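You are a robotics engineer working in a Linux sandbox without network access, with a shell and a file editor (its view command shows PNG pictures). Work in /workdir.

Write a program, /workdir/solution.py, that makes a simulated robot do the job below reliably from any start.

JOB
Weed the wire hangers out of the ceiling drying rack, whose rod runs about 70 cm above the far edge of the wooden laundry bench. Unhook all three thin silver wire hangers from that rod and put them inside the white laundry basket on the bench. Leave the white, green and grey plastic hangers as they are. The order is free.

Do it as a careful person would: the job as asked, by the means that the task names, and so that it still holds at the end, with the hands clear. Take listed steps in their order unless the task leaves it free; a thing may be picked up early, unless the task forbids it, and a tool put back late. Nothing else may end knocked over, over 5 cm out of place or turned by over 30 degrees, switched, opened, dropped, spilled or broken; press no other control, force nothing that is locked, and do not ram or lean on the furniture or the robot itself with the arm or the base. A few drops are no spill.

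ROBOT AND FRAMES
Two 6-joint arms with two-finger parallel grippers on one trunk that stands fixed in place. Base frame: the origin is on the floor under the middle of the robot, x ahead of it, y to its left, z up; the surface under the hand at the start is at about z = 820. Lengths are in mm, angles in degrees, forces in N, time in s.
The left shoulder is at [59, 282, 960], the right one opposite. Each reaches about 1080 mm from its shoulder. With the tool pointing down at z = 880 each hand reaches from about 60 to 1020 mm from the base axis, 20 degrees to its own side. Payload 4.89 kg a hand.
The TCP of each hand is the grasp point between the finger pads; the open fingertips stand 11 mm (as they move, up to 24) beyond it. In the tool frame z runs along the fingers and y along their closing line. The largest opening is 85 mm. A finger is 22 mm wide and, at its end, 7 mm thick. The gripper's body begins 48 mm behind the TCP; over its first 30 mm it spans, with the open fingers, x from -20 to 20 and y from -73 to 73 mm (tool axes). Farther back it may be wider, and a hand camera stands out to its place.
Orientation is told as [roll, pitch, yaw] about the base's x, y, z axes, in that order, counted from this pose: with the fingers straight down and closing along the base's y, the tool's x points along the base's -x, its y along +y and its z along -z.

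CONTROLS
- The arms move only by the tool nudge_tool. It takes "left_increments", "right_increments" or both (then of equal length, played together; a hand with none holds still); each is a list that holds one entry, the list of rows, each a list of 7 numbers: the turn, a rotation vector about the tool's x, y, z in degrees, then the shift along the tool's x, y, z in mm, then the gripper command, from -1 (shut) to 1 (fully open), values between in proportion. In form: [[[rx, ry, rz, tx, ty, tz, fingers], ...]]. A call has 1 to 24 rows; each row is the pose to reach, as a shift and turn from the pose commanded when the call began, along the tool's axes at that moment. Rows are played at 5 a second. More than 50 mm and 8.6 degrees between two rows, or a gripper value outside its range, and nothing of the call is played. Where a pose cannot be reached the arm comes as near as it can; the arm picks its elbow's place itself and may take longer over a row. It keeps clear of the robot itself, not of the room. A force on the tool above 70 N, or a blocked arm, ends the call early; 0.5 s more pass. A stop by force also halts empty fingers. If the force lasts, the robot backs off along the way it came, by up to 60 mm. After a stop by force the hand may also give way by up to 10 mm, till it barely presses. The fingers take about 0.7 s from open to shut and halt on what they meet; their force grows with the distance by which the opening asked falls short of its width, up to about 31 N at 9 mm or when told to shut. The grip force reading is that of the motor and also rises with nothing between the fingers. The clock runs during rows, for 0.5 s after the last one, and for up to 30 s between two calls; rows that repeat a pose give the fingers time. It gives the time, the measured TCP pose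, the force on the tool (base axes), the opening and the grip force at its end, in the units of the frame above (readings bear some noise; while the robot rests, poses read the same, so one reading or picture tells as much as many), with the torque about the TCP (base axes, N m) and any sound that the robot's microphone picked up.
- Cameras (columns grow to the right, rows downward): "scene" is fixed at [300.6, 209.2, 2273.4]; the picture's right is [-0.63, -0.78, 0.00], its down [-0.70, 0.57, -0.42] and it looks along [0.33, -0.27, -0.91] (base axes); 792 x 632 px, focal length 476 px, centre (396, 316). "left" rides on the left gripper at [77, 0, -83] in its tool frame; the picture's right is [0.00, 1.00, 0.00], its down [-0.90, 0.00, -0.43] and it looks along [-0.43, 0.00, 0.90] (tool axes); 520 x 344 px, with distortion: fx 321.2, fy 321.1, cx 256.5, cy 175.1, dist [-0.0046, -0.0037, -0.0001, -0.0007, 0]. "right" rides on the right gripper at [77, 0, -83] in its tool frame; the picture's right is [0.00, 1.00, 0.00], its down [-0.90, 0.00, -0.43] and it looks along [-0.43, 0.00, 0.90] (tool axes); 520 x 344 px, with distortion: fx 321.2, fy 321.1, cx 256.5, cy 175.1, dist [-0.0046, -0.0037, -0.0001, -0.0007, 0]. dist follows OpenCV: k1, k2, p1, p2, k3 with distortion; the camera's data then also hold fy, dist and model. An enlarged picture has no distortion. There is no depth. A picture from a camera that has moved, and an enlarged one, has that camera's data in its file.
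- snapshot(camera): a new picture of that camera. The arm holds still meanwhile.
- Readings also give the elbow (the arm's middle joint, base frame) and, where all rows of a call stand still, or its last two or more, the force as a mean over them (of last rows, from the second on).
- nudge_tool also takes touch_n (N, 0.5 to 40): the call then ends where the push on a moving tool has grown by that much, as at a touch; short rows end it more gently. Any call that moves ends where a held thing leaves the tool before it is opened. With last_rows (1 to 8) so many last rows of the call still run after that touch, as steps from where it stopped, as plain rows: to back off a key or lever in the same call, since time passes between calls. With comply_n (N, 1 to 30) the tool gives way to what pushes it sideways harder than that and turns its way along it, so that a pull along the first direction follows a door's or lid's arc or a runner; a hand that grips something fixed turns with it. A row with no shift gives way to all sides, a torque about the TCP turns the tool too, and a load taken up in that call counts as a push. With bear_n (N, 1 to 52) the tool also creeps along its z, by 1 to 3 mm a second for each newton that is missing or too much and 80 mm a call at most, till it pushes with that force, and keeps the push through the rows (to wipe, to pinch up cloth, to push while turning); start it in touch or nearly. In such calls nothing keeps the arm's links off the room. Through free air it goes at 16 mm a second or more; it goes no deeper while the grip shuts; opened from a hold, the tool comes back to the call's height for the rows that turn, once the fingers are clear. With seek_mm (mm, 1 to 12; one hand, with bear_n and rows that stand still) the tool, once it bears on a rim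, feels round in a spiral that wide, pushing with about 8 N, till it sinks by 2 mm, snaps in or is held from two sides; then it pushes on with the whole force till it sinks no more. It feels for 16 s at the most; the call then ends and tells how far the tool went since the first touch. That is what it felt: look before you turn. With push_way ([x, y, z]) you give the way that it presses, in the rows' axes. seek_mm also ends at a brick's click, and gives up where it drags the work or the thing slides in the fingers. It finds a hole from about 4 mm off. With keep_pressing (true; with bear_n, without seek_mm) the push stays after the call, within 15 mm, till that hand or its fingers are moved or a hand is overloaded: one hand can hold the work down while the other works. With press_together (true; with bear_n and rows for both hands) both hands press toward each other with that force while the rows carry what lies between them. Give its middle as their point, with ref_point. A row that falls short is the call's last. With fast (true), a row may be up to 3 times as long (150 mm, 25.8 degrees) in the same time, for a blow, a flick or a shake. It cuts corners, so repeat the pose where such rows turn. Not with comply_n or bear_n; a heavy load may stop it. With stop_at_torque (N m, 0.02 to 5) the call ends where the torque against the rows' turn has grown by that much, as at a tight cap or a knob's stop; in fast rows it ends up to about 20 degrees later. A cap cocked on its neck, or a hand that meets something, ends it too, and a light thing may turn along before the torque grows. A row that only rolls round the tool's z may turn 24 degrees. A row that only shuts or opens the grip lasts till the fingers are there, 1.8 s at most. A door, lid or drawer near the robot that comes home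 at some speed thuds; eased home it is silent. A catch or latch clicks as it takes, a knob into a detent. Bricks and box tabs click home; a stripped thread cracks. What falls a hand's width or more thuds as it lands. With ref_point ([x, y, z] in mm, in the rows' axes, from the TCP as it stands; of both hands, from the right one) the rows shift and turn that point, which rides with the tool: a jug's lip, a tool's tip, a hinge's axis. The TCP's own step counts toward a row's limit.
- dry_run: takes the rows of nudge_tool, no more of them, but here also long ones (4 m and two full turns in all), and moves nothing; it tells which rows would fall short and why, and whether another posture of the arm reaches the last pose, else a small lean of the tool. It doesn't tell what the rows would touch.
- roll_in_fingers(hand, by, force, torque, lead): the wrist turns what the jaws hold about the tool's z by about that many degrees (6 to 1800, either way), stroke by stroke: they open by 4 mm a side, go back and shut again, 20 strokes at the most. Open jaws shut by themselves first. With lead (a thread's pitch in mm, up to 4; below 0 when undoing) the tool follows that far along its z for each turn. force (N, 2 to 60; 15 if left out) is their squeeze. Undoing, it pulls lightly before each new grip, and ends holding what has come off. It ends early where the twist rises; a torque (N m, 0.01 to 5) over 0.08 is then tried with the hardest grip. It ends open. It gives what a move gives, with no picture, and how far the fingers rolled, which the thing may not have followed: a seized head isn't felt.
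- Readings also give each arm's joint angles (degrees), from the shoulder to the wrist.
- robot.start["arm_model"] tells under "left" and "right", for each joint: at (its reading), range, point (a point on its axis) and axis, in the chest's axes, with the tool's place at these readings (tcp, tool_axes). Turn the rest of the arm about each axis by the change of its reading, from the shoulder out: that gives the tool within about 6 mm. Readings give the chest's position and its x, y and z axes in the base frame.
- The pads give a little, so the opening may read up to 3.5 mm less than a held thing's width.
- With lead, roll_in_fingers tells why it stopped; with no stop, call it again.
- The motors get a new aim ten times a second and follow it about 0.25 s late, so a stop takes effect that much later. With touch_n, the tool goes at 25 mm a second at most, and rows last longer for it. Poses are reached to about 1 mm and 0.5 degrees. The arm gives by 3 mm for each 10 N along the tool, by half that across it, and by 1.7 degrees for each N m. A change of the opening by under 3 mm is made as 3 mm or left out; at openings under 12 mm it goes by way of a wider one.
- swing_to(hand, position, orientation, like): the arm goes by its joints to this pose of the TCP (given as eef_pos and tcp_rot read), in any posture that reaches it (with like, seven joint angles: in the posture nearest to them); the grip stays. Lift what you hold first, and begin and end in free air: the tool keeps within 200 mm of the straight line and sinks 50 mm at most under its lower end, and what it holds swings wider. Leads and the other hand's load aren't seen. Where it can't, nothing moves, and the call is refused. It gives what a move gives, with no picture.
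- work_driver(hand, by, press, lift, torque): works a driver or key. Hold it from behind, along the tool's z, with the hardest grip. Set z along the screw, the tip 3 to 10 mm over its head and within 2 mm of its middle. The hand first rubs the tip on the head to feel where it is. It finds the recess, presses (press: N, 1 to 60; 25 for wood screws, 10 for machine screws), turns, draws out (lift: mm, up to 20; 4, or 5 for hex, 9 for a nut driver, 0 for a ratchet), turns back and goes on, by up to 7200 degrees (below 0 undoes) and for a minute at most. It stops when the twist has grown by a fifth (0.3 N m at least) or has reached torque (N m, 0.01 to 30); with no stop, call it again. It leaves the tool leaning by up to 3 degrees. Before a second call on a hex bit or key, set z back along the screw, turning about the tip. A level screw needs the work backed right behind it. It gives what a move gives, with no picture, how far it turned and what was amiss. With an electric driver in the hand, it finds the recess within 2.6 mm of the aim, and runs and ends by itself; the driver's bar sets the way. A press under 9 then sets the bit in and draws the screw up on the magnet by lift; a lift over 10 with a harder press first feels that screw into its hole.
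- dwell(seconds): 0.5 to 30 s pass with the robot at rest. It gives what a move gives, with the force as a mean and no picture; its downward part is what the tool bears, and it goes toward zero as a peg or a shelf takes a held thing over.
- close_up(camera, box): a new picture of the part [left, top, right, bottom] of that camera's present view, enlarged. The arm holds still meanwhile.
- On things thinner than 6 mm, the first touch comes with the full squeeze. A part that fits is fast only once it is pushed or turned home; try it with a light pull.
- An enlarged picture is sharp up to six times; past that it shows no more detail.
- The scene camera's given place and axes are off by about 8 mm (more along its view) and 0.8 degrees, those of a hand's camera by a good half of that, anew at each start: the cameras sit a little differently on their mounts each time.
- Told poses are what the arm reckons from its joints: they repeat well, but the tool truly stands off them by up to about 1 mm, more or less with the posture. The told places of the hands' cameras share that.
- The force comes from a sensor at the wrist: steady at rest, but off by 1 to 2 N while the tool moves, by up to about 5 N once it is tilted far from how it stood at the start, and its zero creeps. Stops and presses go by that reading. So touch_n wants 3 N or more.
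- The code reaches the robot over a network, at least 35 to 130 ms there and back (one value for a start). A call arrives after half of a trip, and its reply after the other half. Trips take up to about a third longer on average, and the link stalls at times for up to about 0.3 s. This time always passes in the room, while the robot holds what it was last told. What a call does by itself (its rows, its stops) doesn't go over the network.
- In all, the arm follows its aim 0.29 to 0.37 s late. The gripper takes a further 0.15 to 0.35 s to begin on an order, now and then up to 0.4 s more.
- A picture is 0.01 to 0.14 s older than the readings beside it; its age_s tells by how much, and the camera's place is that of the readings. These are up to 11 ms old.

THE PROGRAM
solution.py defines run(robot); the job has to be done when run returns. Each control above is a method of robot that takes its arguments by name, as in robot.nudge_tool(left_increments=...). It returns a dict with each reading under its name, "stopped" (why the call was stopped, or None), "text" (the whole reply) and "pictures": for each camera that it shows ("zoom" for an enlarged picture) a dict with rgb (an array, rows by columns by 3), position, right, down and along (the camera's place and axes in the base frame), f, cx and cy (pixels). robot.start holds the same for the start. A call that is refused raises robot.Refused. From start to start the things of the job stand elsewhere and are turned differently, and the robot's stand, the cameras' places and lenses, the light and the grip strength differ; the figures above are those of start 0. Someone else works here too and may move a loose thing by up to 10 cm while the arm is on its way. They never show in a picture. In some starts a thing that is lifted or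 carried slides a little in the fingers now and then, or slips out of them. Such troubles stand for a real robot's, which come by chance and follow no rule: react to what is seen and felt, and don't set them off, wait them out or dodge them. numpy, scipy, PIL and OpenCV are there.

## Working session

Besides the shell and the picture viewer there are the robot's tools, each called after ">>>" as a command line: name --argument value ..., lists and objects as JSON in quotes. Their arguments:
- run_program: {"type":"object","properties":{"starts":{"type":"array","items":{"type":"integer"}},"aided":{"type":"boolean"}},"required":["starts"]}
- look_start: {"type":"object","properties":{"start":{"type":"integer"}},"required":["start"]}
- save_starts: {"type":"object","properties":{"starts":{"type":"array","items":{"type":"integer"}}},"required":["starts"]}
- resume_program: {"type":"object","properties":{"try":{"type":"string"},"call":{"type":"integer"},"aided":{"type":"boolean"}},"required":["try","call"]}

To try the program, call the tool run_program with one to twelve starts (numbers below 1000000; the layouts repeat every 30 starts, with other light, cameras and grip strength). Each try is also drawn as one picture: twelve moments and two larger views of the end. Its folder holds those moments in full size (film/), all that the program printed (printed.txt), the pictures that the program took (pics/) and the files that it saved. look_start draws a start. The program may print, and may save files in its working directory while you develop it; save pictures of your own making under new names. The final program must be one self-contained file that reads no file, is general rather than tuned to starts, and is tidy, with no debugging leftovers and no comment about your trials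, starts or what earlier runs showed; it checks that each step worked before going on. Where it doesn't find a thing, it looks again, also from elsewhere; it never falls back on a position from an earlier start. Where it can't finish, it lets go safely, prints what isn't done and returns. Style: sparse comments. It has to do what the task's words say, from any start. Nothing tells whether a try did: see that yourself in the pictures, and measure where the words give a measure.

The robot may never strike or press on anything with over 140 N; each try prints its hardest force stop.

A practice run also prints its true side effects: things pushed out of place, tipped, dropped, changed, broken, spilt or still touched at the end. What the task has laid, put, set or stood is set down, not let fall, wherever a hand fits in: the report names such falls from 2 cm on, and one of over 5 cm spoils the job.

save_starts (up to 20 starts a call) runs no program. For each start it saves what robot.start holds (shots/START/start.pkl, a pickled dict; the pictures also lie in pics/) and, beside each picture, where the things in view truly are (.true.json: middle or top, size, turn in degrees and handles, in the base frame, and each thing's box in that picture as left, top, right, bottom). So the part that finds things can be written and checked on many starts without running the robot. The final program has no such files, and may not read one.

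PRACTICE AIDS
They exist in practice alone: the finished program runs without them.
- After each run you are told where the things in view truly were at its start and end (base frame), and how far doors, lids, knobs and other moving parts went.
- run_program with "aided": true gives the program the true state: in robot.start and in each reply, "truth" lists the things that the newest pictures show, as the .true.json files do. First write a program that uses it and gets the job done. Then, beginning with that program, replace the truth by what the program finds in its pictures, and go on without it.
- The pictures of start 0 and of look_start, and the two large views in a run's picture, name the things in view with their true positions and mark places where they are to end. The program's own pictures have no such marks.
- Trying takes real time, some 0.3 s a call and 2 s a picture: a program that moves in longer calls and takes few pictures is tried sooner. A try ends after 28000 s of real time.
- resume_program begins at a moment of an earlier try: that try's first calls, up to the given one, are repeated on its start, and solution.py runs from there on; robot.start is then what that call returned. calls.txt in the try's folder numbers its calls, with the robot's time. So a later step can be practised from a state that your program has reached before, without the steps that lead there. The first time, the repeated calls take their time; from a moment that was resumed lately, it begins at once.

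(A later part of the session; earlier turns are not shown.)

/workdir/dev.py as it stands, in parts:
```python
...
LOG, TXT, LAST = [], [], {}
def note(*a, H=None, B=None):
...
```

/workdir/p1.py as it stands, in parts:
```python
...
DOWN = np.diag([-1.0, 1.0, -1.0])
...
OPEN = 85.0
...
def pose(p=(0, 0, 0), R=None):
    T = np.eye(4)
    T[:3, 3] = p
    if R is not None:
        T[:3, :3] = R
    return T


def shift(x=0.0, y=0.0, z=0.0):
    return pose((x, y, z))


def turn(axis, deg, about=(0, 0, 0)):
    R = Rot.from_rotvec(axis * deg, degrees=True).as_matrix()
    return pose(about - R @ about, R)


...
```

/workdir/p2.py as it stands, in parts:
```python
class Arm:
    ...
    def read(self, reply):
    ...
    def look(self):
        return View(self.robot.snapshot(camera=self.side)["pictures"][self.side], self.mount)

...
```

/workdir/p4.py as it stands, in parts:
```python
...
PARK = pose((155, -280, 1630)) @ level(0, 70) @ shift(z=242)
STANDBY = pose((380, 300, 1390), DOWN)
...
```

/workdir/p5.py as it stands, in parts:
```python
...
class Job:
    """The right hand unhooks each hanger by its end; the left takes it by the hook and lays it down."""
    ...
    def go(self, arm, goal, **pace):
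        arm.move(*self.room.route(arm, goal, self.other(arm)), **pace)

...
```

View /tmp/m187.png

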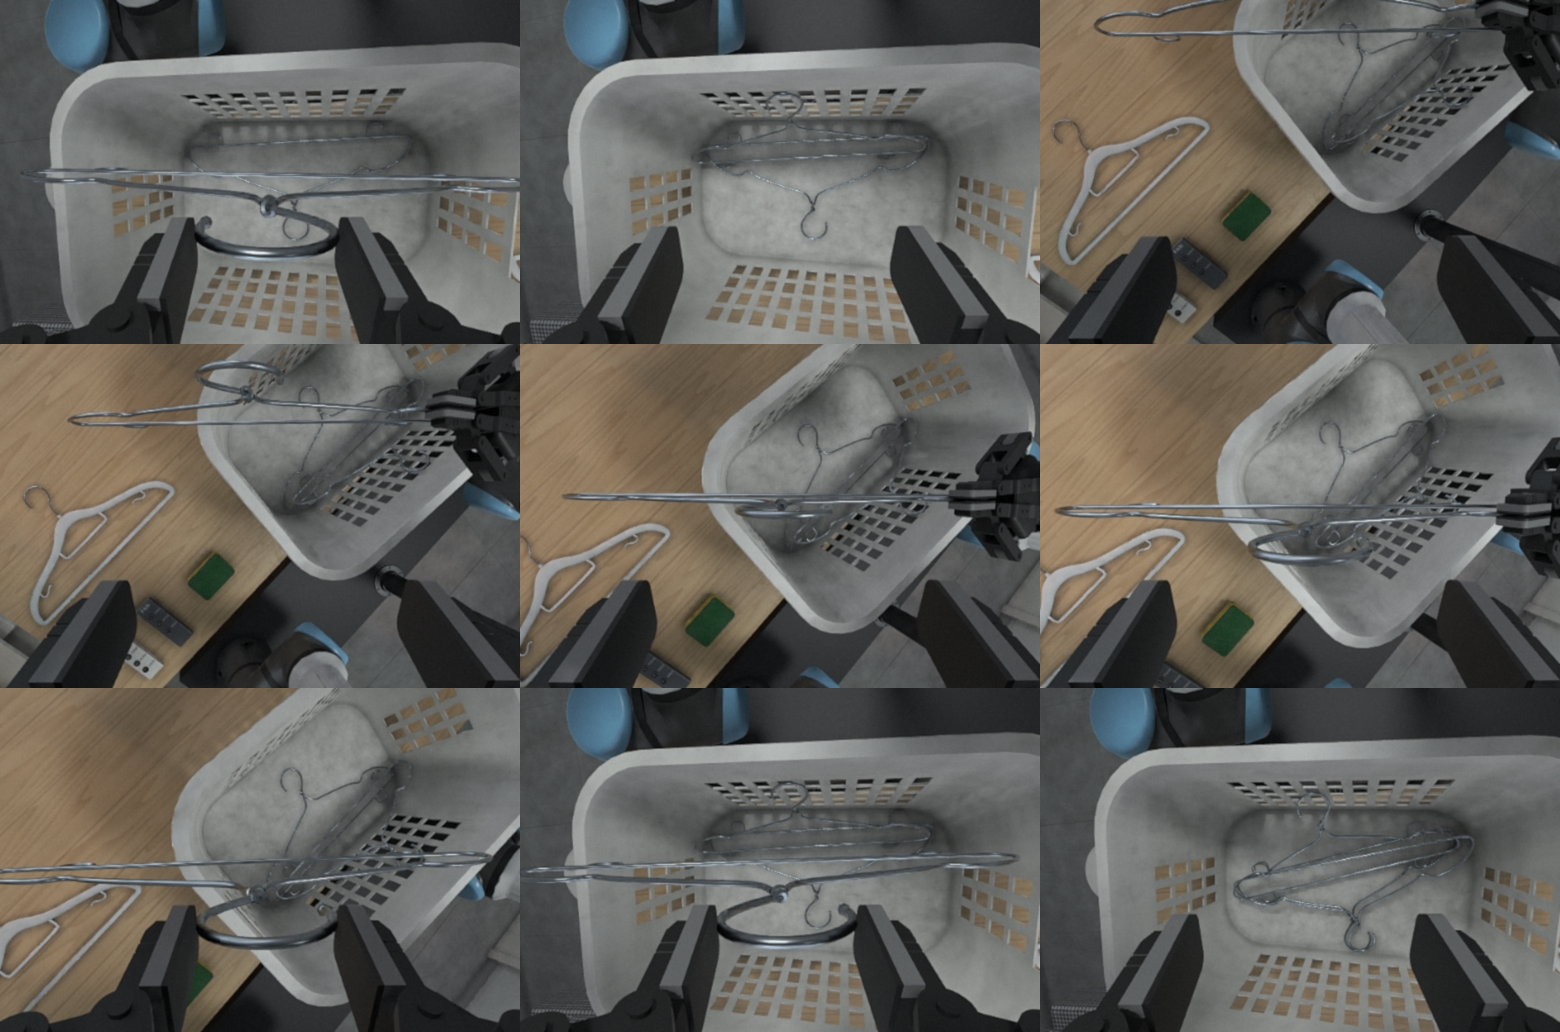

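>>> run_program --starts '[203,204,205,206,207,208,209,212,213,214,215,216]'

```text
start 203: the program ran to its end; ended at 350 s after 173 calls; force stops 0; side effects: none; picture: runs/052_start203/film.png
truly, at the start (base frame, mm): wire hanger middle [940.0, -247.0, 1409.0], turned 4.0 degrees; laundry basket middle [362.0, -127.0, 955.0], turned 90.0 degrees; wire hanger middle [940.0, -160.0, 1409.0], turned 163.0 degrees; wire hanger middle [940.0, -91.0, 1409.0], turned -17.0 degrees; clothes peg middle [639.0, -401.0, 825.0], turned -70.0 degrees; peg jaw middle [647.0, -403.0, 825.0], turned to -0.0 degrees (shut 0.0, open 16.0)
truly, at the end (base frame, mm): wire hanger middle [383.0, -124.0, 826.0], turned -91.0 degrees; laundry basket middle [362.0, -127.0, 955.0], turned 90.0 degrees; wire hanger middle [381.0, -122.0, 830.0], turned 89.0 degrees; wire hanger middle [371.0, -124.0, 834.0], turned -92.0 degrees
truly, parts that move: peg jaw turns from 0 (shut) to 16 (open) degrees: -0 at the start, -0 to -0 on the way, -0 at the end; right rack extension slides from -190 (shut) to 120 (open) mm: 0 at the start, 0 to 0 on the way, 0 at the end; peg jaw turns from 0 (shut) to 16 (open) degrees: -0 at the start, -0 to -0 on the way, -0 at the end; peg jaw turns from 0 (shut) to 16 (open) degrees: -0 at the start, -0 to -0 on the way, -0 at the end; peg jaw turns from 0 (shut) to 16 (open) degrees: -0 at the start, -0 to -0 on the way, -0 at the end; peg jaw turns from 0 (shut) to 16 (open) degrees: -0 at the start, -0 to -0 on the way, -0 at the end; peg jaw turns from 0 (shut) to 16 (open) degrees: -0 at the start, -0 to -0 on the way, -0 at the end; peg jaw turns from 0 (shut) to 16 (open) degrees: -0 at the start, -0 to -0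 on the way, -0 at the end
Done: all 3 wire hangers lie in the basket.

start 204: the program ran to its end; ended at 387 s after 176 calls; force stops 0; side effects: none; picture: runs/052_start204/film.png
truly, at the start (base frame, mm): wire hanger middle [940.0, -297.0, 1409.0], turned 4.0 degrees; laundry basket middle [337.0, -250.0, 955.0], turned -90.0 degrees; wire hanger middle [940.0, -211.0, 1409.0], turned 163.0 degrees; wire hanger middle [940.0, -141.0, 1409.0], turned -17.0 degrees; plastic hanger middle [940.0, 289.0, 1410.0], turned -176.0 degrees
truly, at the end (base frame, mm): wire hanger middle [311.0, -237.0, 826.0], turned 98.0 degrees; laundry basket middle [337.0, -249.0, 955.0], turned -90.0 degrees; wire hanger middle [322.0, -237.0, 830.0], turned -82.0 degrees; wire hanger middle [323.0, -247.0, 834.0], turned 91.0 degrees
truly, parts that move: right rack extension slides from -190 (shut) to 120 (open) mm: 0 at the start, 0 to 0 on the way, 0 at the end; peg jaw turns from 0 (shut) to 16 (open) degrees: -0 at the start, -0 to -0 on the way, -0 at the end; peg jaw turns from 0 (shut) to 16 (open) degrees: -0 at the start, -0 to -0 on the way, -0 at the end; peg jaw turns from 0 (shut) to 16 (open) degrees: -0 at the start, -0 to -0 on the way, -0 at the end; peg jaw turns from 0 (shut) to 16 (open) degrees: -0 at the start, -0 to -0 on the way, -0 at the end; peg jaw turns from 0 (shut) to 16 (open) degrees: -0 at the start, -0 to -0 on the way, -0 at the end; peg jaw turns from 0 (shut) to 16 (open) degrees: -0 at the start, -0 to -0 on the way, -0 at the end; peg jaw turns from 0 (shut) to 16 (open) degrees: -0 at the start, -0 to -0 on the way, -0 at the end
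Done: all 3 wire hangers lie in the basket.

start 205: the program ran to its end; ended at 354 s after 175 calls; force stops 0; side effects: none; picture: runs/052_start205/film.png
truly, at the start (base frame, mm): wire hanger middle [940.0, -197.0, 1409.0], turned 4.0 degrees; laundry basket middle [380.0, -111.0, 955.0], turned -90.0 degrees; wire hanger middle [940.0, -110.0, 1409.0], turned 163.0 degrees; wire hanger middle [940.0, -41.0, 1409.0], turned -17.0 degrees; peg jaw middle [615.0, -353.0, 825.0], turned to -0.0 degrees (shut 0.0, open 16.0); clothes peg middle [609.0, -359.0, 825.0], turned -15.0 degrees; clothes peg middle [692.0, -312.0, 825.0], turned -70.0 degrees; peg jaw middle [700.0, -314.0, 825.0], turned to -0.0 degrees (shut 0.0, open 16.0)
truly, at the end (base frame, mm): wire hanger middle [407.0, -109.0, 826.0], turned -90.0 degrees; laundry basket middle [380.0, -111.0, 955.0], turned -90.0 degrees; wire hanger middle [408.0, -108.0, 830.0], turned 92.0 degrees; wire hanger middle [392.0, -111.0, 834.0], turned -83.0 degrees
truly, parts that move: peg jaw turns from 0 (shut) to 16 (open) degrees: -0 at the start, -0 to -0 on the way, -0 at the end; peg jaw turns from 0 (shut) to 16 (open) degrees: -0 at the start, -0 to -0 on the way, -0 at the end; right rack extension slides from -190 (shut) to 120 (open) mm: 0 at the start, 0 to 0 on the way, 0 at the end; sock clip turns from 0 (shut) to 30 (open) degrees: -0 at the start, -0 to -0 on the way, -0 at the end; sock clip turns from 0 (shut) to 30 (open) degrees: -0 at the start, -0 to -0 on the way, -0 at the end; sock clip turns from 0 (shut) to 30 (open) degrees: -0 at the start, -0 to -0 on the way, -0 at the end; peg jaw turns from 0 (shut) to 16 (open) degrees: -0 at the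 start, -0 to -0 on the way, -0 at the end; peg jaw turns from 0 (shut) to 16 (open) degrees: -0 at the start, -0 to -0 on the way, -0 at the end
Done: all 3 wire hangers lie in the basket.

start 206: the program ran to its end; ended at 398 s after 180 calls; force stops 0; side effects: none; picture: runs/052_start206/film.png
truly, at the start (base frame, mm): wire hanger middle [940.0, -397.0, 1409.0], turned 4.0 degrees; laundry basket middle [380.0, -204.0, 955.0], turned -90.0 degrees; wire hanger middle [940.0, -311.0, 1409.0], turned 163.0 degrees; wire hanger middle [940.0, -241.0, 1409.0], turned -17.0 degrees; plastic hanger middle [592.0, 415.0, 823.0], turned -90.0 degrees; plastic hanger middle [940.0, 289.0, 1410.0], turned 3.0 degrees; sponge middle [300.0, 300.0, 836.0]
truly, at the end (base frame, mm): wire hanger middle [358.0, -200.0, 826.0], turned 91.0 degrees; laundry basket middle [380.0, -204.0, 955.0], turned -90.0 degrees; wire hanger middle [360.0, -202.0, 830.0], turned -90.0 degrees; wire hanger middle [371.0, -203.0, 834.0], turned 90.0 degrees
truly, parts that move: right rack extension slides from -190 (shut) to 120 (open) mm: 0 at the start, 0 to 0 on the way, 0 at the end; peg jaw turns from 0 (shut) to 16 (open) degrees: -0 at the start, -0 to -0 on the way, -0 at the end; peg jaw turns from 0 (shut) to 16 (open) degrees: -0 at the start, -0 to -0 on the way, -0 at the end; peg jaw turns from 0 (shut) to 16 (open) degrees: -0 at the start, -0 to -0 on the way, -0 at the end; peg jaw turns from 0 (shut) to 16 (open) degrees: -0 at the start, -0 to -0 on the way, -0 at the end; peg jaw turns from 0 (shut) to 16 (open) degrees: -0 at the start, -0 to -0 on the way, -0 at the end; peg jaw turns from 0 (shut) to 16 (open) degrees: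 -0 at the start, -0 to -0 on the way, -0 at the end; drying rack slides from 0 (shut) to 850 (open) mm: -0 at the start, -0 to -0 on the way, -0 at the end
Done: all 3 wire hangers lie in the basket.

start 207: the program ran to its end; ended at 342 s after 157 calls; force stops 0; side effects: none; picture: runs/052_start207/film.png
truly, at the start (base frame, mm): wire hanger middle [940.0, -197.0, 1409.0], turned 4.0 degrees; laundry basket middle [380.0, -182.0, 955.0], turned -90.0 degrees; wire hanger middle [940.0, -110.0, 1409.0], turned 163.0 degrees; wire hanger middle [940.0, -41.0, 1409.0], turned -17.0 degrees; peg jaw middle [615.0, -424.0, 825.0], turned to -0.0 degrees (shut 0.0, open 16.0); clothes peg middle [609.0, -430.0, 825.0], turned -15.0 degrees
truly, at the end (base frame, mm): wire hanger middle [429.0, -112.0, 848.0], turned -52.0 degrees; laundry basket middle [381.0, -178.0, 955.0], turned -90.0 degrees; wire hanger middle [375.0, -193.0, 864.0], turned -79.0 degrees; wire hanger middle [371.0, -170.0, 870.0], turned 96.0 degrees
truly, parts that move: peg jaw turns from 0 (shut) to 16 (open) degrees: -0 at the start, -0 to -0 on the way, -0 at the end; right rack extension slides from -190 (shut) to 120 (open) mm: 0 at the start, 0 to 0 on the way, 0 at the end; sock clip turns from 0 (shut) to 30 (open) degrees: -0 at the start, -0 to -0 on the way, -0 at the end; peg jaw turns from 0 (shut) to 16 (open) degrees: -0 at the start, -0 to -0 on the way, -0 at the end; peg jaw turns from 0 (shut) to 16 (open) degrees: -0 at the start, -0 to -0 on the way, -0 at the end; peg jaw turns from 0 (shut) to 16 (open) degrees: -0 at the start, -0 to -0 on the way, -0 at the end; peg jaw turns from 0 (shut) to 16 (open) degrees: -0 at the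 start, -0 to -0 on the way, -0 at the end; peg jaw turns from 0 (shut) to 16 (open) degrees: -0 at the start, -0 to -0 on the way, -0 at the end
Setback: the left arm was stopped on its way.
Not done: of 3 wire hangers, 3 taken off the rod, 2 laid in the basket.

start 208: the program ran to its end; ended at 386 s after 177 calls; force stops 0; side effects: none; picture: runs/052_start208/film.png
truly, at the start (base frame, mm): wire hanger middle [940.0, -197.0, 1409.0], turned 4.0 degrees; laundry basket middle [380.0, -182.0, 955.0], turned -90.0 degrees; wire hanger middle [940.0, -110.0, 1409.0], turned 163.0 degrees; wire hanger middle [940.0, -41.0, 1409.0], turned -17.0 degrees
truly, at the end (base frame, mm): wire hanger middle [355.0, -179.0, 826.0], turned 89.0 degrees; laundry basket middle [380.0, -182.0, 955.0], turned -90.0 degrees; wire hanger middle [359.0, -186.0, 830.0], turned -91.0 degrees; wire hanger middle [370.0, -183.0, 834.0], turned 89.0 degrees
truly, parts that move: right rack extension slides from -190 (shut) to 120 (open) mm: 0 at the start, 0 to 0 on the way, 0 at the end; sock clip turns from 0 (shut) to 30 (open) degrees: -0 at the start, -0 to -0 on the way, -0 at the end; sock clip turns from 0 (shut) to 30 (open) degrees: -0 at the start, -0 to -0 on the way, -0 at the end; sock clip turns from 0 (shut) to 30 (open) degrees: -0 at the start, -0 to -0 on the way, -0 at the end; peg jaw turns from 0 (shut) to 16 (open) degrees: -0 at the start, -0 to -0 on the way, -0 at the end; peg jaw turns from 0 (shut) to 16 (open) degrees: -0 at the start, -0 to -0 on the way, -0 at the end; peg jaw turns from 0 (shut) to 16 (open) degrees: -0 at the start, -0 to -0 on the way, -0 at the end; peg jaw turns from 0 (shut) to 16 (open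) degrees: -0 at the start, -0 to -0 on the way, -0 at the end
Done: all 3 wire hangers lie in the basket.

start 209: the program ran to its end; ended at 378 s after 177 calls; force stops 0; side effects: none; picture: runs/052_start209/film.png
truly, at the start (base frame, mm): wire hanger middle [940.0, -197.0, 1409.0], turned 4.0 degrees; laundry basket middle [380.0, -182.0, 955.0], turned -90.0 degrees; wire hanger middle [940.0, -110.0, 1409.0], turned 163.0 degrees; wire hanger middle [940.0, -41.0, 1409.0], turned -17.0 degrees
truly, at the end (base frame, mm): wire hanger middle [358.0, -187.0, 826.0], turned 92.0 degrees; laundry basket middle [380.0, -182.0, 955.0], turned -90.0 degrees; wire hanger middle [358.0, -181.0, 830.0], turned -85.0 degrees; wire hanger middle [367.0, -177.0, 834.0], turned 96.0 degrees
truly, parts that move: right rack extension slides from -190 (shut) to 120 (open) mm: 0 at the start, 0 to 0 on the way, 0 at the end; sock clip turns from 0 (shut) to 30 (open) degrees: -0 at the start, -0 to -0 on the way, -0 at the end; sock clip turns from 0 (shut) to 30 (open) degrees: -0 at the start, -0 to -0 on the way, -0 at the end; sock clip turns from 0 (shut) to 30 (open) degrees: -0 at the start, -0 to -0 on the way, -0 at the end; peg jaw turns from 0 (shut) to 16 (open) degrees: -0 at the start, -0 to -0 on the way, -0 at the end; peg jaw turns from 0 (shut) to 16 (open) degrees: -0 at the start, -0 to -0 on the way, -0 at the end; peg jaw turns from 0 (shut) to 16 (open) degrees: -0 at the start, -0 to -0 on the way, -0 at the end; peg jaw turns from 0 (shut) to 16 (open) degrees: -0 at the start, -0 to -0 on the way, -0 at the end
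Done: all 3 wire hangers lie in the basket.

start 212: the program ran to its end; ended at 342 s after 174 calls; force stops 0; side effects: none; picture: runs/052_start212/film.png
truly, at the start (base frame, mm): wire hanger middle [940.0, -297.0, 1409.0], turned 4.0 degrees; laundry basket middle [357.0, -157.0, 955.0], turned 90.0 degrees; wire hanger middle [940.0, -211.0, 1409.0], turned 163.0 degrees; wire hanger middle [940.0, -141.0, 1409.0], turned -17.0 degrees; plastic hanger middle [940.0, 289.0, 1410.0], turned -176.0 degrees
truly, at the end (base frame, mm): wire hanger middle [379.0, -167.0, 826.0], turned -86.0 degrees; laundry basket middle [357.0, -157.0, 955.0], turned 90.0 degrees; wire hanger middle [377.0, -159.0, 830.0], turned 92.0 degrees; wire hanger middle [366.0, -165.0, 834.0], turned -87.0 degrees
truly, parts that move: right rack extension slides from -190 (shut) to 120 (open) mm: 0 at the start, 0 to 0 on the way, 0 at the end; peg jaw turns from 0 (shut) to 16 (open) degrees: -0 at the start, -0 to -0 on the way, -0 at the end; peg jaw turns from 0 (shut) to 16 (open) degrees: -0 at the start, -0 to -0 on the way, -0 at the end; peg jaw turns from 0 (shut) to 16 (open) degrees: -0 at the start, -0 to -0 on the way, -0 at the end; peg jaw turns from 0 (shut) to 16 (open) degrees: -0 at the start, -0 to -0 on the way, -0 at the end; peg jaw turns from 0 (shut) to 16 (open) degrees: -0 at the start, -0 to -0 on the way, -0 at the end; peg jaw turns from 0 (shut) to 16 (open) degrees: -0 at the start, -0 to -0 on the way, -0 at the end; peg jaw turns from 0 (shut) to 16 (open) degrees: -0 at the start, -0 to -0 on the way, -0 at the end
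Done: all 3 wire hangers lie in the basket.

start 213: the program ran to its end; ended at 353 s after 173 calls; force stops 0; side effects: none; picture: runs/052_start213/film.png
truly, at the start (base frame, mm): wire hanger middle [940.0, -297.0, 1409.0], turned 4.0 degrees; laundry basket middle [380.0, -149.0, 955.0], turned -90.0 degrees; wire hanger middle [940.0, -211.0, 1409.0], turned 163.0 degrees; wire hanger middle [940.0, -141.0, 1409.0], turned -17.0 degrees; plastic hanger middle [940.0, 289.0, 1410.0], turned -176.0 degrees
truly, at the end (base frame, mm): wire hanger middle [402.0, -157.0, 826.0], turned -86.0 degrees; laundry basket middle [380.0, -149.0, 955.0], turned -90.0 degrees; wire hanger middle [402.0, -149.0, 830.0], turned 94.0 degrees; wire hanger middle [391.0, -158.0, 834.0], turned -85.0 degrees
truly, parts that move: right rack extension slides from -190 (shut) to 120 (open) mm: 0 at the start, 0 to 0 on the way, 0 at the end; peg jaw turns from 0 (shut) to 16 (open) degrees: -0 at the start, -0 to -0 on the way, -0 at the end; peg jaw turns from 0 (shut) to 16 (open) degrees: -0 at the start, -0 to -0 on the way, -0 at the end; peg jaw turns from 0 (shut) to 16 (open) degrees: -0 at the start, -0 to -0 on the way, -0 at the end; peg jaw turns from 0 (shut) to 16 (open) degrees: -0 at the start, -0 to -0 on the way, -0 at the end; peg jaw turns from 0 (shut) to 16 (open) degrees: -0 at the start, -0 to -0 on the way, -0 at the end; peg jaw turns from 0 (shut) to 16 (open) degrees: -0 at the start, -0 to -0 on the way, -0 at the end; peg jaw turns from 0 (shut) to 16 (open) degrees: -0 at the start, -0 to -0 on the way, -0 at the end
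Done: all 3 wire hangers lie in the basket.

start 214: the program ran to its end; ended at 349 s after 171 calls; force stops 0; side effects: none; picture: runs/052_start214/film.png
truly, at the start (base frame, mm): wire hanger middle [940.0, -197.0, 1409.0], turned 4.0 degrees; laundry basket middle [358.0, -160.0, 955.0], turned -90.0 degrees; wire hanger middle [940.0, -110.0, 1409.0], turned 163.0 degrees; wire hanger middle [940.0, -41.0, 1409.0], turned -17.0 degrees; peg jaw middle [615.0, -322.0, 825.0], turned to -0.0 degrees (shut 0.0, open 16.0); clothes peg middle [609.0, -328.0, 825.0], turned -15.0 degrees; clothes peg middle [692.0, -281.0, 825.0], turned -70.0 degrees; peg jaw middle [700.0, -283.0, 825.0], turned to -0.0 degrees (shut 0.0, open 16.0)
truly, at the end (base frame, mm): wire hanger middle [385.0, -172.0, 826.0], turned -85.0 degrees; laundry basket middle [358.0, -160.0, 955.0], turned -90.0 degrees; wire hanger middle [381.0, -160.0, 830.0], turned 93.0 degrees; wire hanger middle [368.0, -168.0, 834.0], turned -85.0 degrees
truly, parts that move: peg jaw turns from 0 (shut) to 16 (open) degrees: -0 at the start, -0 to -0 on the way, -0 at the end; peg jaw turns from 0 (shut) to 16 (open) degrees: -0 at the start, -0 to -0 on the way, -0 at the end; right rack extension slides from -190 (shut) to 120 (open) mm: 0 at the start, 0 to 0 on the way, 0 at the end; sock clip turns from 0 (shut) to 30 (open) degrees: -0 at the start, -0 to -0 on the way, -0 at the end; peg jaw turns from 0 (shut) to 16 (open) degrees: -0 at the start, -0 to -0 on the way, -0 at the end; peg jaw turns from 0 (shut) to 16 (open) degrees: -0 at the start, -0 to -0 on the way, -0 at the end; peg jaw turns from 0 (shut) to 16 (open) degrees: -0 at the start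, -0 to -0 on the way, -0 at the end; peg jaw turns from 0 (shut) to 16 (open) degrees: -0 at the start, -0 to -0 on the way, -0 at the end
Done: all 3 wire hangers lie in the basket.

start 215: the program ran to its end; ended at 389 s after 180 calls; force stops 0; side effects: none; picture: runs/052_start215/film.png
truly, at the start (base frame, mm): wire hanger middle [940.0, -297.0, 1409.0], turned 4.0 degrees; laundry basket middle [356.0, -250.0, 955.0], turned -90.0 degrees; wire hanger middle [940.0, -211.0, 1409.0], turned 163.0 degrees; wire hanger middle [940.0, -141.0, 1409.0], turned -17.0 degrees; plastic hanger middle [940.0, 289.0, 1410.0], turned -176.0 degrees
truly, at the end (base frame, mm): wire hanger middle [328.0, -247.0, 826.0], turned 93.0 degrees; laundry basket middle [356.0, -250.0, 955.0], turned -90.0 degrees; wire hanger middle [328.0, -253.0, 830.0], turned -83.0 degrees; wire hanger middle [341.0, -244.0, 834.0], turned 98.0 degrees
truly, parts that move: right rack extension slides from -190 (shut) to 120 (open) mm: 0 at the start, 0 to 0 on the way, 0 at the end; sock clip turns from 0 (shut) to 30 (open) degrees: -0 at the start, -0 to -0 on the way, -0 at the end; sock clip turns from 0 (shut) to 30 (open) degrees: -0 at the start, -0 to -0 on the way, -0 at the end; peg jaw turns from 0 (shut) to 16 (open) degrees: -0 at the start, -0 to -0 on the way, -0 at the end; peg jaw turns from 0 (shut) to 16 (open) degrees: -0 at the start, -0 to -0 on the way, -0 at the end; peg jaw turns from 0 (shut) to 16 (open) degrees: -0 at the start, -0 to -0 on the way, -0 at the end; peg jaw turns from 0 (shut) to 16 (open) degrees: -0 at the start, -0 to -0 on the way, -0 at the end; peg jaw turns from 0 (shut) to 16 (open) degrees: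 -0 at the start, -0 to -0 on the way, -0 at the end
Done: all 3 wire hangers lie in the basket.

start 216: the program ran to its end; ended at 364 s after 173 calls; force stops 0; side effects: none; picture: runs/052_start216/film.png
truly, at the start (base frame, mm): wire hanger middle [940.0, -297.0, 1409.0], turned 4.0 degrees; laundry basket middle [380.0, -164.0, 955.0], turned -90.0 degrees; wire hanger middle [940.0, -210.0, 1409.0], turned 163.0 degrees; wire hanger middle [940.0, -141.0, 1409.0], turned -17.0 degrees; peg jaw middle [615.0, -406.0, 825.0], turned to -0.0 degrees (shut 0.0, open 16.0); clothes peg middle [609.0, -412.0, 825.0], turned -15.0 degrees; plastic hanger middle [940.0, 289.0, 1410.0], turned -175.0 degrees
truly, at the end (base frame, mm): wire hanger middle [408.0, -175.0, 826.0], turned -85.0 degrees; laundry basket middle [380.0, -164.0, 955.0], turned -90.0 degrees; wire hanger middle [402.0, -166.0, 830.0], turned 94.0 degrees; wire hanger middle [391.0, -171.0, 834.0], turned -85.0 degrees
truly, parts that move: peg jaw turns from 0 (shut) to 16 (open) degrees: -0 at the start, -0 to -0 on the way, -0 at the end; right rack extension slides from -190 (shut) to 120 (open) mm: 0 at the start, 0 to 0 on the way, 0 at the end; peg jaw turns from 0 (shut) to 16 (open) degrees: -0 at the start, -0 to -0 on the way, -0 at the end; peg jaw turns from 0 (shut) to 16 (open) degrees: -0 at the start, -0 to -0 on the way, -0 at the end; peg jaw turns from 0 (shut) to 16 (open) degrees: -0 at the start, -0 to -0 on the way, -0 at the end; peg jaw turns from 0 (shut) to 16 (open) degrees: -0 at the start, -0 to -0 on the way, -0 at the end; peg jaw turns from 0 (shut) to 16 (open) degrees: -0 at the start, -0 to -0 on the way, -0 at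 the end; peg jaw turns from 0 (shut) to 16 (open) degrees: -0 at the start, -0 to -0 on the way, -0 at the end
Done: all 3 wire hangers lie in the basket.
```

```bash
cd /workdir/runs/052_start207 && ls pics/*left.png | tr '\n' ' ' && python -c "
from PIL import Image, ImageDraw
import glob
fs=sorted(glob.glob('pics/*_left.png'))
sel=fs[4:]
print(len(sel))
ims=[Image.open(f).resize((390,258)) for f in sel]
W,H=ims[0].size
n=(len(ims)+4)//5
o=Image.new('RGB',(W*5,H*n))
for k,i in enumerate(ims):
    ImageDraw.Draw(i).text((4,4),sel[k][5:8],fill=(255,255,0)); o.paste(i,((k%5)*W,(k//5)*H))
o.save('/tmp/m207.png')
"; awk '{printf "%s:%s:%s ", $1,$2,substr($4,1,4)}' calls.txt
```

```text
pics/000_left.png pics/005_left.png pics/036_left.png pics/039_left.png pics/041_left.png pics/044_left.png pics/052_left.png pics/080_left.png pics/082_left.png pics/084_left.png pics/086_left.png pics/094_left.png pics/099_left.png pics/104_left.png pics/123_left.png pics/148_left.png pics/150_left.png pics/152_left.png pics/154_left.png pics/161_left.png pics/165_left.png pics/170_left.png pics/189_left.png 19
1:2.7:nudg 2:2.8:snap 3:5.3:nudg 4:5.4:snap 5:5.4:snap 6:9.6:nudg 7:15.2:nudg 8:20.8:nudg 9:24.3:nudg 10:24.4:snap 11:26.1:nudg 12:26.2:snap 13:28.0:nudg 14:28.0:snap 15:42.7:nudg 16:44.1:nudg 17:44.2:snap 18:46.4:nudg 19:49.0:nudg 20:51.1:nudg 21:56.7:nudg 22:62.2:nudg 23:65.2:nudg 24:68.0:nudg 25:71.8:nudg 26:73.0:nudg 27:73.0:snap 28:74.2:nudg 29:74.2:snap 30:77.0:nudg 31:77.1:snap 32:78.4:nudg 33:78.5:snap 34:80.0:nudg 35:82.4:nudg 36:84.1:nudg 37:85.4:nudg 38:89.4:nudg 39:89.4:snap 40:96.3:nudg 41:97.7:dwel 42:99.1:dwel 43:101.0:nudg 44:104.4:nudg 45:104.5:snap 46:106.2:nudg 47:106.3:snap 48:108.0:nudg 49:108.1:snap 50:119.5:nudg 51:122.3:nudg 52:122.4:snap 53:125.6:nudg 54:128.1:nudg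 55:129.8:nudg 56:135.4:nudg 57:139.1:nudg 58:142.1:nudg 59:146.4:nudg 60:147.5:nudg 61:147.6:snap 62:148.9:nudg 63:148.9:snap 64:151.5:nudg 65:151.5:snap 66:152.9:nudg 67:152.9:snap 68:154.5:nudg 69:157.1:nudg 70:158.6:nudg 71:160.0:nudg 72:163.8:nudg 73:163.9:snap 74:170.4:nudg 75:175.9:nudg 76:178.5:nudg 77:178.5:snap 78:182.8:nudg 79:186.7:nudg 80:189.2:nudg 81:189.3:snap 82:191.9:nudg 83:193.1:nudg 84:194.2:nudg 85:195.3:nudg 86:196.4:nudg 87:197.6:nudg 88:199.2:nudg 89:200.8:nudg 90:202.3:nudg 91:203.9:nudg 92:205.5:nudg 93:207.1:nudg 94:208.7:nudg 95:210.2:nudg 96:211.3:nudg 97:214.4:nudg 98:214.5:snap 99:221.3:nudg 100:222.5:nudg 101:225.8:nudg 102:225.9:snap 103:227.9:nudg 104:227.9:snap 105:229.7:nudg 106:229.8:snap 107:240.3:nudg 108:243.6:nudg 109:243.7:snap 110:246.9:nudg 111:249.4:nudg 112:251.1:nudg 113:256.7:nudg 114:262.2:nudg 115:265.3:nudg 116:268.2:nudg 117:272.6:nudg 118:273.8:nudg 119:273.9:snap 120:275.0:nudg 121:275.1:snap 122:277.5:nudg 123:277.6:snap 124:278.9:nudg 125:279.0:snap 126:280.5:nudg 127:282.9:nudg 128:284.4:nudg 129:285.7:nudg 130:289.7:nudg 131:289.7:snap 132:295.9:nudg 133:301.4:nudg 134:303.9:nudg 135:304.0:snap 136:308.1:nudg 137:312.5:nudg 138:314.1:nudg 139:314.2:snap 140:316.8:nudg 141:318.0:nudg 142:319.1:nudg 143:320.2:nudg 144:321.4:nudg 145:322.5:nudg 146:324.1:nudg 147:325.6:nudg 148:327.2:nudg 149:328.8:nudg 150:330.4:nudg 151:332.0:nudg 152:333.4:dwel 153:335.4:nudg 154:337.3:nudg 155:338.4:nudg 156:341.6:nudg 157:341.6:snap 
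```

View /tmp/m207.png

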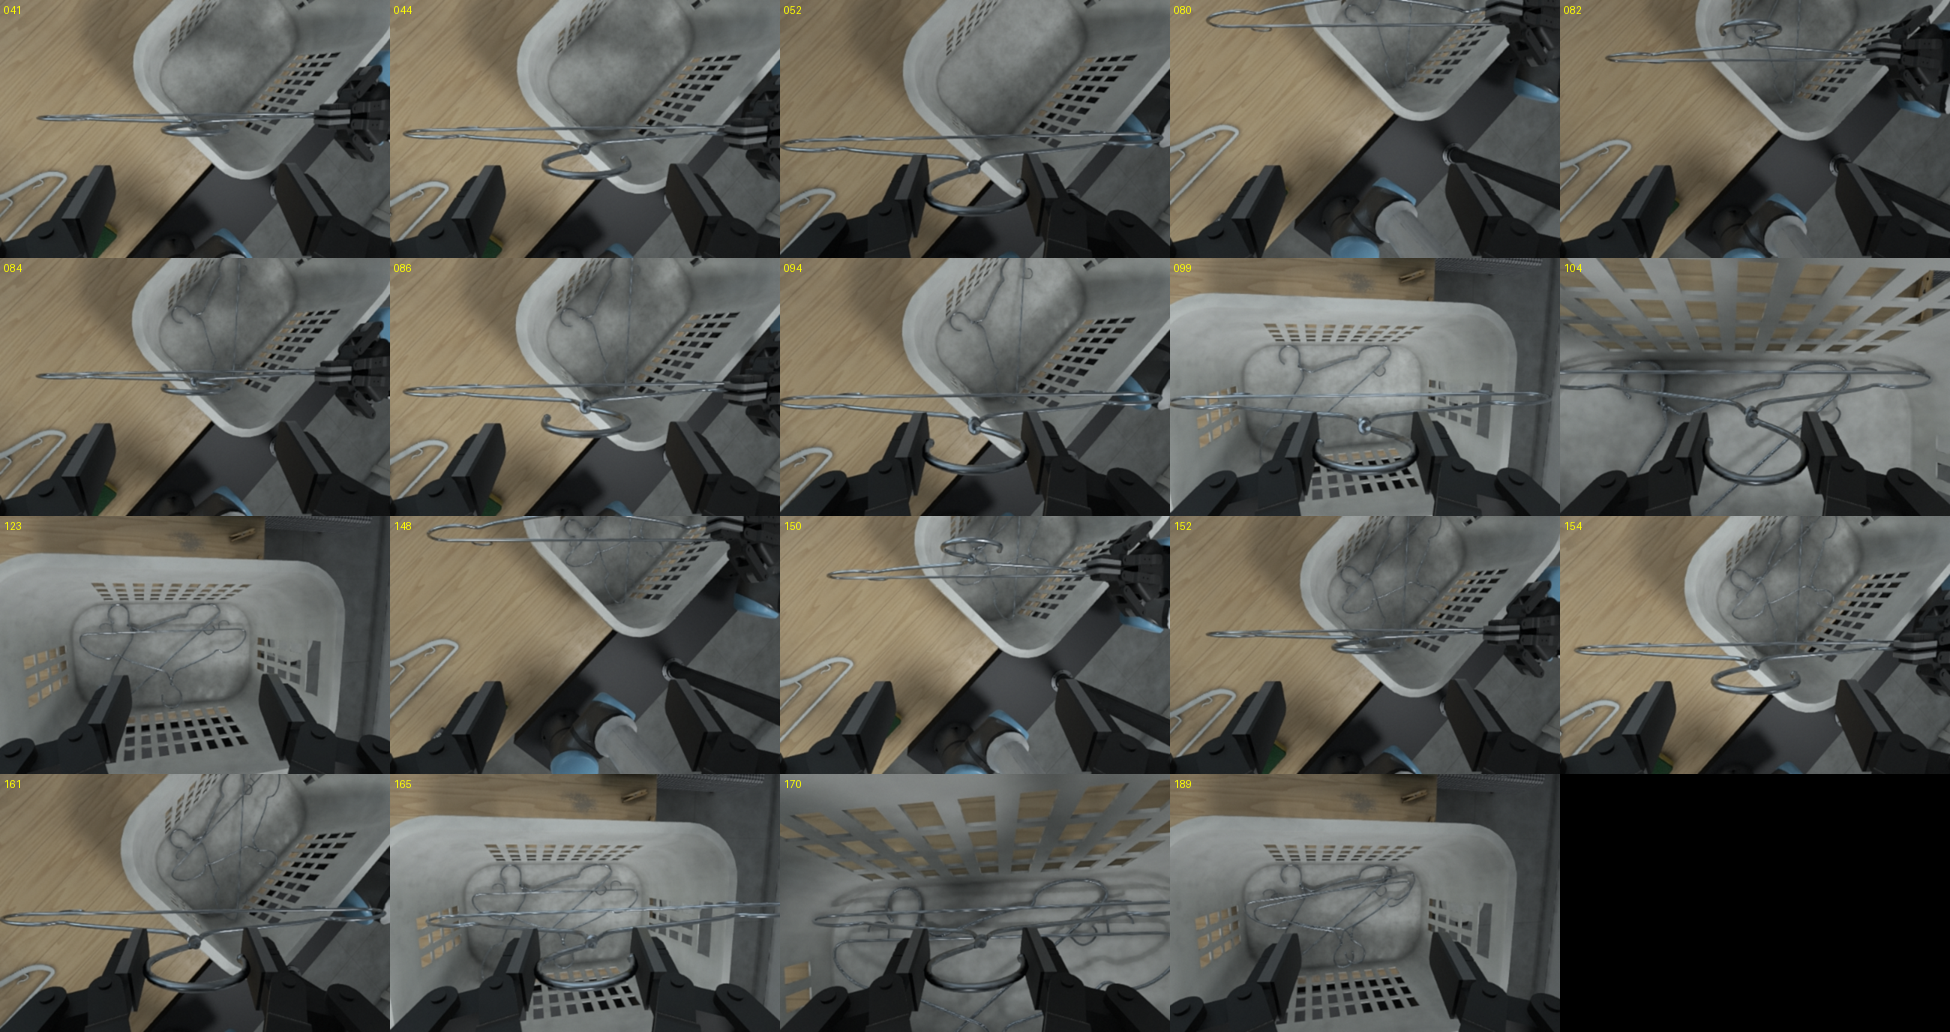

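```bash
cd /workdir && cat dev.py && cat lib.py | head -60 && cat ed.py && cat sum.sh && ls shots | tr '\n' ' ' && nproc
```

```text
import pickle, traceback
np.set_printoptions(precision=1, suppress=True, linewidth=200, legacy='1.25')
LOG, TXT, LAST = [], [], {}
def note(*a, H=None, B=None):
    t = LAST.get('truth'); a = list(a)
    if t and H is not None:
        c = apply(H, [(0, 0, 83)])[0]; w = [x for x in t if x['name'] == 'wire hanger']
        if w:
            x = min(w, key=lambda x: np.linalg.norm(x['centre'] - c))
            a += ['err', (x['centre'] - c) @ H[:3, :3], round((x['yaw'] - bearings(H)[3] + 90) % 180 - 90, 1), x['tilt'], x['foot_top_z']]
    elif H is not None: a += [bearings(H)]
    if B is not None:
        w = [x for x in t or [] if 'laundry' in x['name']]
        a += ['err', w[0]['centre'][:2] - B[:2, 3], round((w[0]['yaw'] - bearings(B)[3] + 90) % 180 - 90, 1)] if w else [bearings(B)[[0, 1, 3]]]
    LOG.append(dict(tag=a[0], args=a[1:], H=H, B=B))
    TXT.append(f"{LAST.get('n', 0):3} {LAST.get('time_s', 0):6.1f} " + ' '.join(map(str, a)))
class Spy:
    def __init__(s, r): s.r = r; s.start = r.start; s.Refused = r.Refused
    def __getattr__(s, k):
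        def f(**kw):
            r = getattr(s.r, k)(**kw)
            LAST['n'] = LAST.get('n', 0) + 1; LAST.update({k: v for k, v in r.items() if k.startswith(('left', 'right', 'time'))})
            if r.get('pictures'):
                LAST['truth'] = r.get('truth')
                for c, p in r['pictures'].items():
                    p = dict(p); p['png'] = cv2.imencode('.png', p.pop('rgb'))[1]
                    LOG.append(dict(tag='pic', cam=c, pic=p, truth=r.get('truth'), n=LAST['n'], r={k: v for k, v in LAST.items() if k.startswith(('left', 'right'))}))
            ex = [l[:110] for l in r['text'].split('\n') if any(w in l for w in ('heard', 'sound', 'leant', 'leaves', 'left the', 'slid'))]
            if ex: note('!!', ex)
            return r
        return f
real_run = run
def run(robot):
    LOG.append(dict(tag='start', start=dict(robot.start))); LAST['truth'] = robot.start.get('truth')
    try: real_run(Spy(robot))
    except Exception: print(traceback.format_exc()[-900:])
    finally:
        pickle.dump(LOG, open('log.pkl', 'wb')); open('log.txt', 'w').write('\n'.join(TXT) + '\n')
from dat import *
import time
exec(''.join(open(f).read() for f in ('p1.py','p2.py','p3.py','p4.py')))
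def note(*a,**k): print('   ',*a)
def draw(v,items,z=2,box=None):
    im=cv2.resize(np.clip(v.rgb*min(2,130/v.rgb.mean()),0,255).astype('u1'),None,fx=z,fy=z,interpolation=cv2.INTER_CUBIC)
    for (sh,T),c in zip(items,[(255,0,0),(0,255,0),(255,255,0),(0,255,255)]*5):
        for p in v.project(apply(T,sh.points))[0]:
            if abs(p).max()<3000: cv2.circle(im,tuple(np.round((p+.5)*z-.5).astype(int).tolist()),1,c,-1)
    return im if box is None else im[box[1]*z:box[3]*z,box[0]*z:box[2]*z]
class Rb:
    def __init__(s,st): s.start=st
def mount_of(l,side): return Arm(Rb(l[0]['start']),side).mount
def wires(t): return sorted([x for x in t if x['name']=='wire hanger'],key=lambda x:x['centre'][1])
def err(H,t):
    c=apply(H,[(0,0,83)])[0];w=wires(t)
    if not w: return None
    x=min(w,key=lambda x:np.linalg.norm(x['centre']-c));return (x['centre']-c)@H[:3,:3]
def load(run,s):
    l=pickle.load(open(f'runs/{run}_start{s}/log.pkl','rb'))
    for e in l:
        if e['tag']=='pic': e['pic']['rgb']=cv2.imdecode(e['pic'].pop('png'),1)
    return l
def pic(l,n): return [e for e in l if e['tag']=='pic' and e['n']==n][0]
def tbasket(l):
    b=[x for x in l[0]['start']['truth'] if 'laundry' in x['name']][0];return shift(*b['centre'][:2])@turn(Z,b['yaw'])
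NAMES=sum([[n]*k for n,k in zip('sh up el fo w1 w2 w3 body cam tip'.split(),(4,30,4,18,7,6,8,3,2,2))],[])
def arm_at(l,n,side):
    A=Arm(Rb(l[0]['start']),side);A.read(pic(l,n)['r']);return A
def sub(f,a,b,n=1):
    s=open(f).read(); assert s.count(a)>=1,(f,a); open(f,'w').write(s.replace(a,b) if n==0 else s.replace(a,b,n))
def between(f,a,b,new):
    s=open(f).read(); i=s.index(a); j=s.index(b,i) if b else len(s); open(f,'w').write(s[:i]+new+s[j:])
#!/bin/sh
for d in /workdir/runs/$1_start*; do echo "== $d"; grep -h -E "${2:-!!|route gap|short right|short left [^s]|free}" $d/log.txt | cut -c1-170; done
0 1 10 11 12 13 14 15 16 17 18 19 2 20 21 22 23 24 25 26 27 28 29 3 4 5 6 7 8 9 2
```

View /workdir/runs/052_start207/film.png

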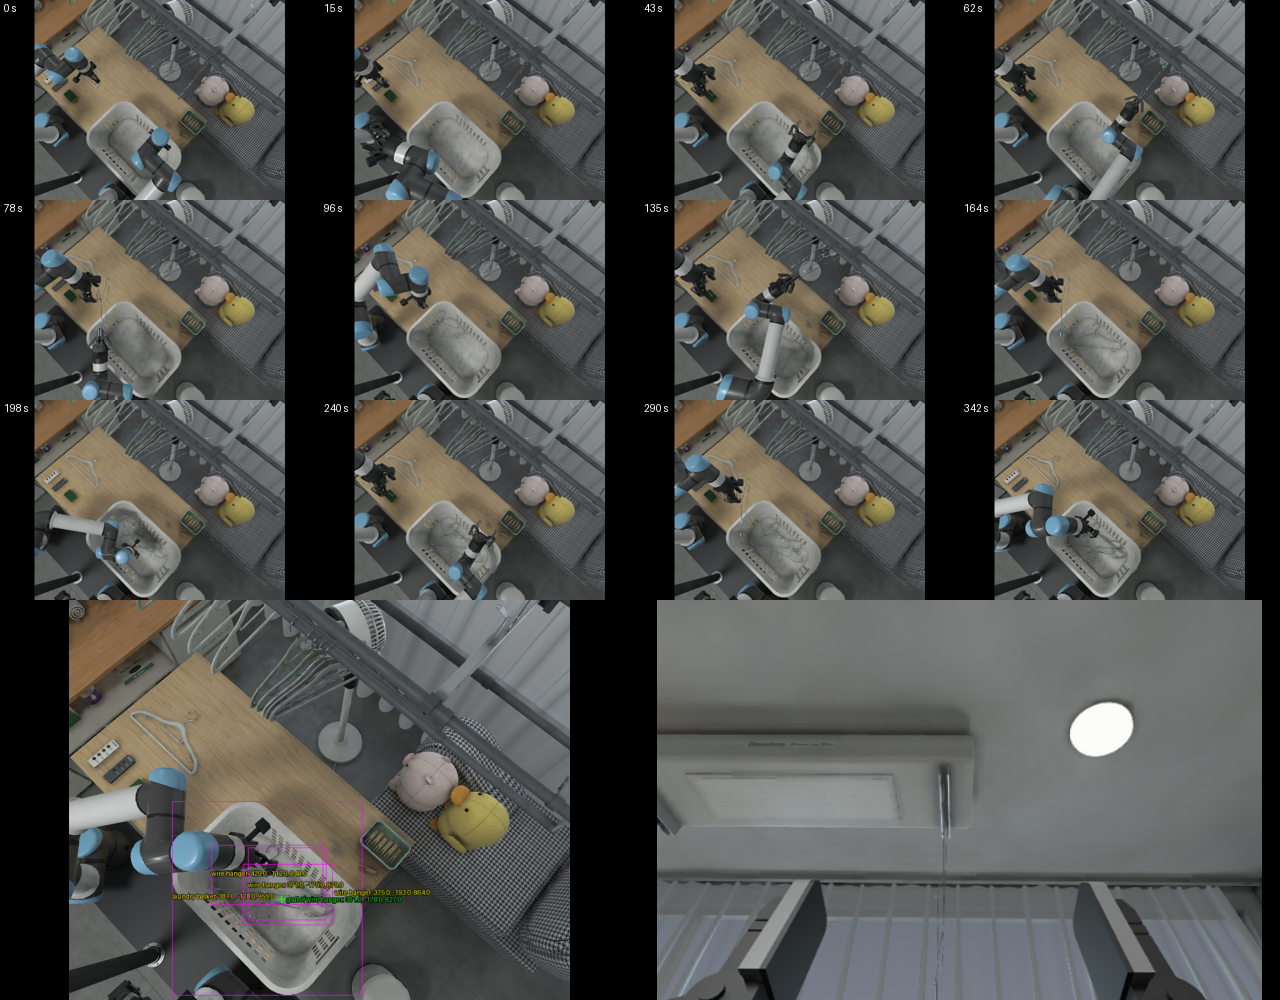

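```bash
cd /workdir && cat > drop.py <<'EOF'

# test harness: opens the holding hand at a random call
RNG = np.random.default_rng()
class Dropper:
    def __init__(s, r, plan): s.r = r; s.start = r.start; s.Refused = r.Refused; s.plan = list(plan); s.count = None
    def __getattr__(s, k):
        if k != 'nudge_tool': return getattr(s.r, k)
        def f(**kw):
            job = JOB[0]; side = 'left' if 'left_increments' in kw else 'right'
            holders = [a for a in (job.giver, job.taker) if a.load is not None and a.opening == 0]
            both = job.giver.opening == 0 and job.taker.opening == 0
            if len(holders) == 1 and not both and s.plan and s.plan[0] is not None and job.unhooked > NDONE[0]:
                s.count = (s.count or 0) + 1
                if s.count >= s.plan[0]:
                    a = holders[0]; op = 2 * (a.width + 16) / OPEN - 1
                    s.plan.pop(0); s.count = None; NDONE[0] = job.unhooked
                    if a.side == side:
                        rows = kw[side + '_increments'][0]; n = int(RNG.integers(0, min(len(rows), 15)))
                        kw[side + '_increments'] = [rows[:n] + [rows[n][:6] + [op]] * 3 + [rows[n][:6] + [-1]] * 4]
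                        r = dict(s.r.nudge_tool(**kw)); r['stopped'] = 'test drop'
                    else:
                        s.r.nudge_tool(**{a.side + '_increments': [[[0] * 6 + [op]] * 3 + [[0] * 6 + [-1]] * 4]})
                        r = s.r.nudge_tool(**kw)
                    note('!! dropped', a.side, np.array(r[a.side + '_eef_pos']), r[a.side + '_grip_width'])
                    return r
            return s.r.nudge_tool(**kw)
        return f
JOB, NDONE = [], [0]
_init = Job.__init__
def init(self, robot): JOB.append(self); _init(self, robot)
Job.__init__ = init
plain_run = real_run
def real_run(robot):
    plan = PLAN(); note('!! plan', plan); plain_run(Dropper(robot, plan))
EOF
cat > exp1.py <<'EOF'
def PLAN(): return [int(RNG.choice([1, 1, 2, 2, 3, 3, 4, 6, 8, 10, 11, 11, 11, 12])) for _ in range(3)]
SEARCH_LOOKS = [(560, 330, 1330, 0), (600, 60, 1330, 0), (330, 30, 1370, 0), (300, 290, 1370, 0)]
def search(self):
    self.laid += 1
    self.giver.opening = self.taker.opening = OPEN
    self.go(self.giver, PARK)
    for arm, side, home in ((self.taker, 1, STANDBY), (self.giver, -1, PARK)):
        for x, y, z, yaw in SEARCH_LOOKS:
            try:
                self.go(arm, shift(x, side * y - 40, z) @ turn(Y, 18) @ pose(R=DOWN))
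                arm.look(); note('search', arm.side, x, y, [(np.array(t['centre']), t['yaw'], t['tilt'], t['foot_top_z']) for t in LAST['truth'] if t['name'] == 'wire hanger' and t['centre'][2] < 1350])
            except Trouble as t: note('!! search', arm.side, x, y, str(t))
        self.go(arm, home)
_next = Job.next_step
def next_step(self):
    if self.room.basket is not None and self.giver.load is None and self.taker.load is None and self.unhooked > self.laid: return lambda: search(self)
    return _next(self)
Job.next_step = next_step
EOF
cat p1.py p2.py p3.py p4.py p5.py dev.py drop.py exp1.py > solution.py; python -c "import ast;ast.parse(open('solution.py').read())"
```

```text
(no output)
```

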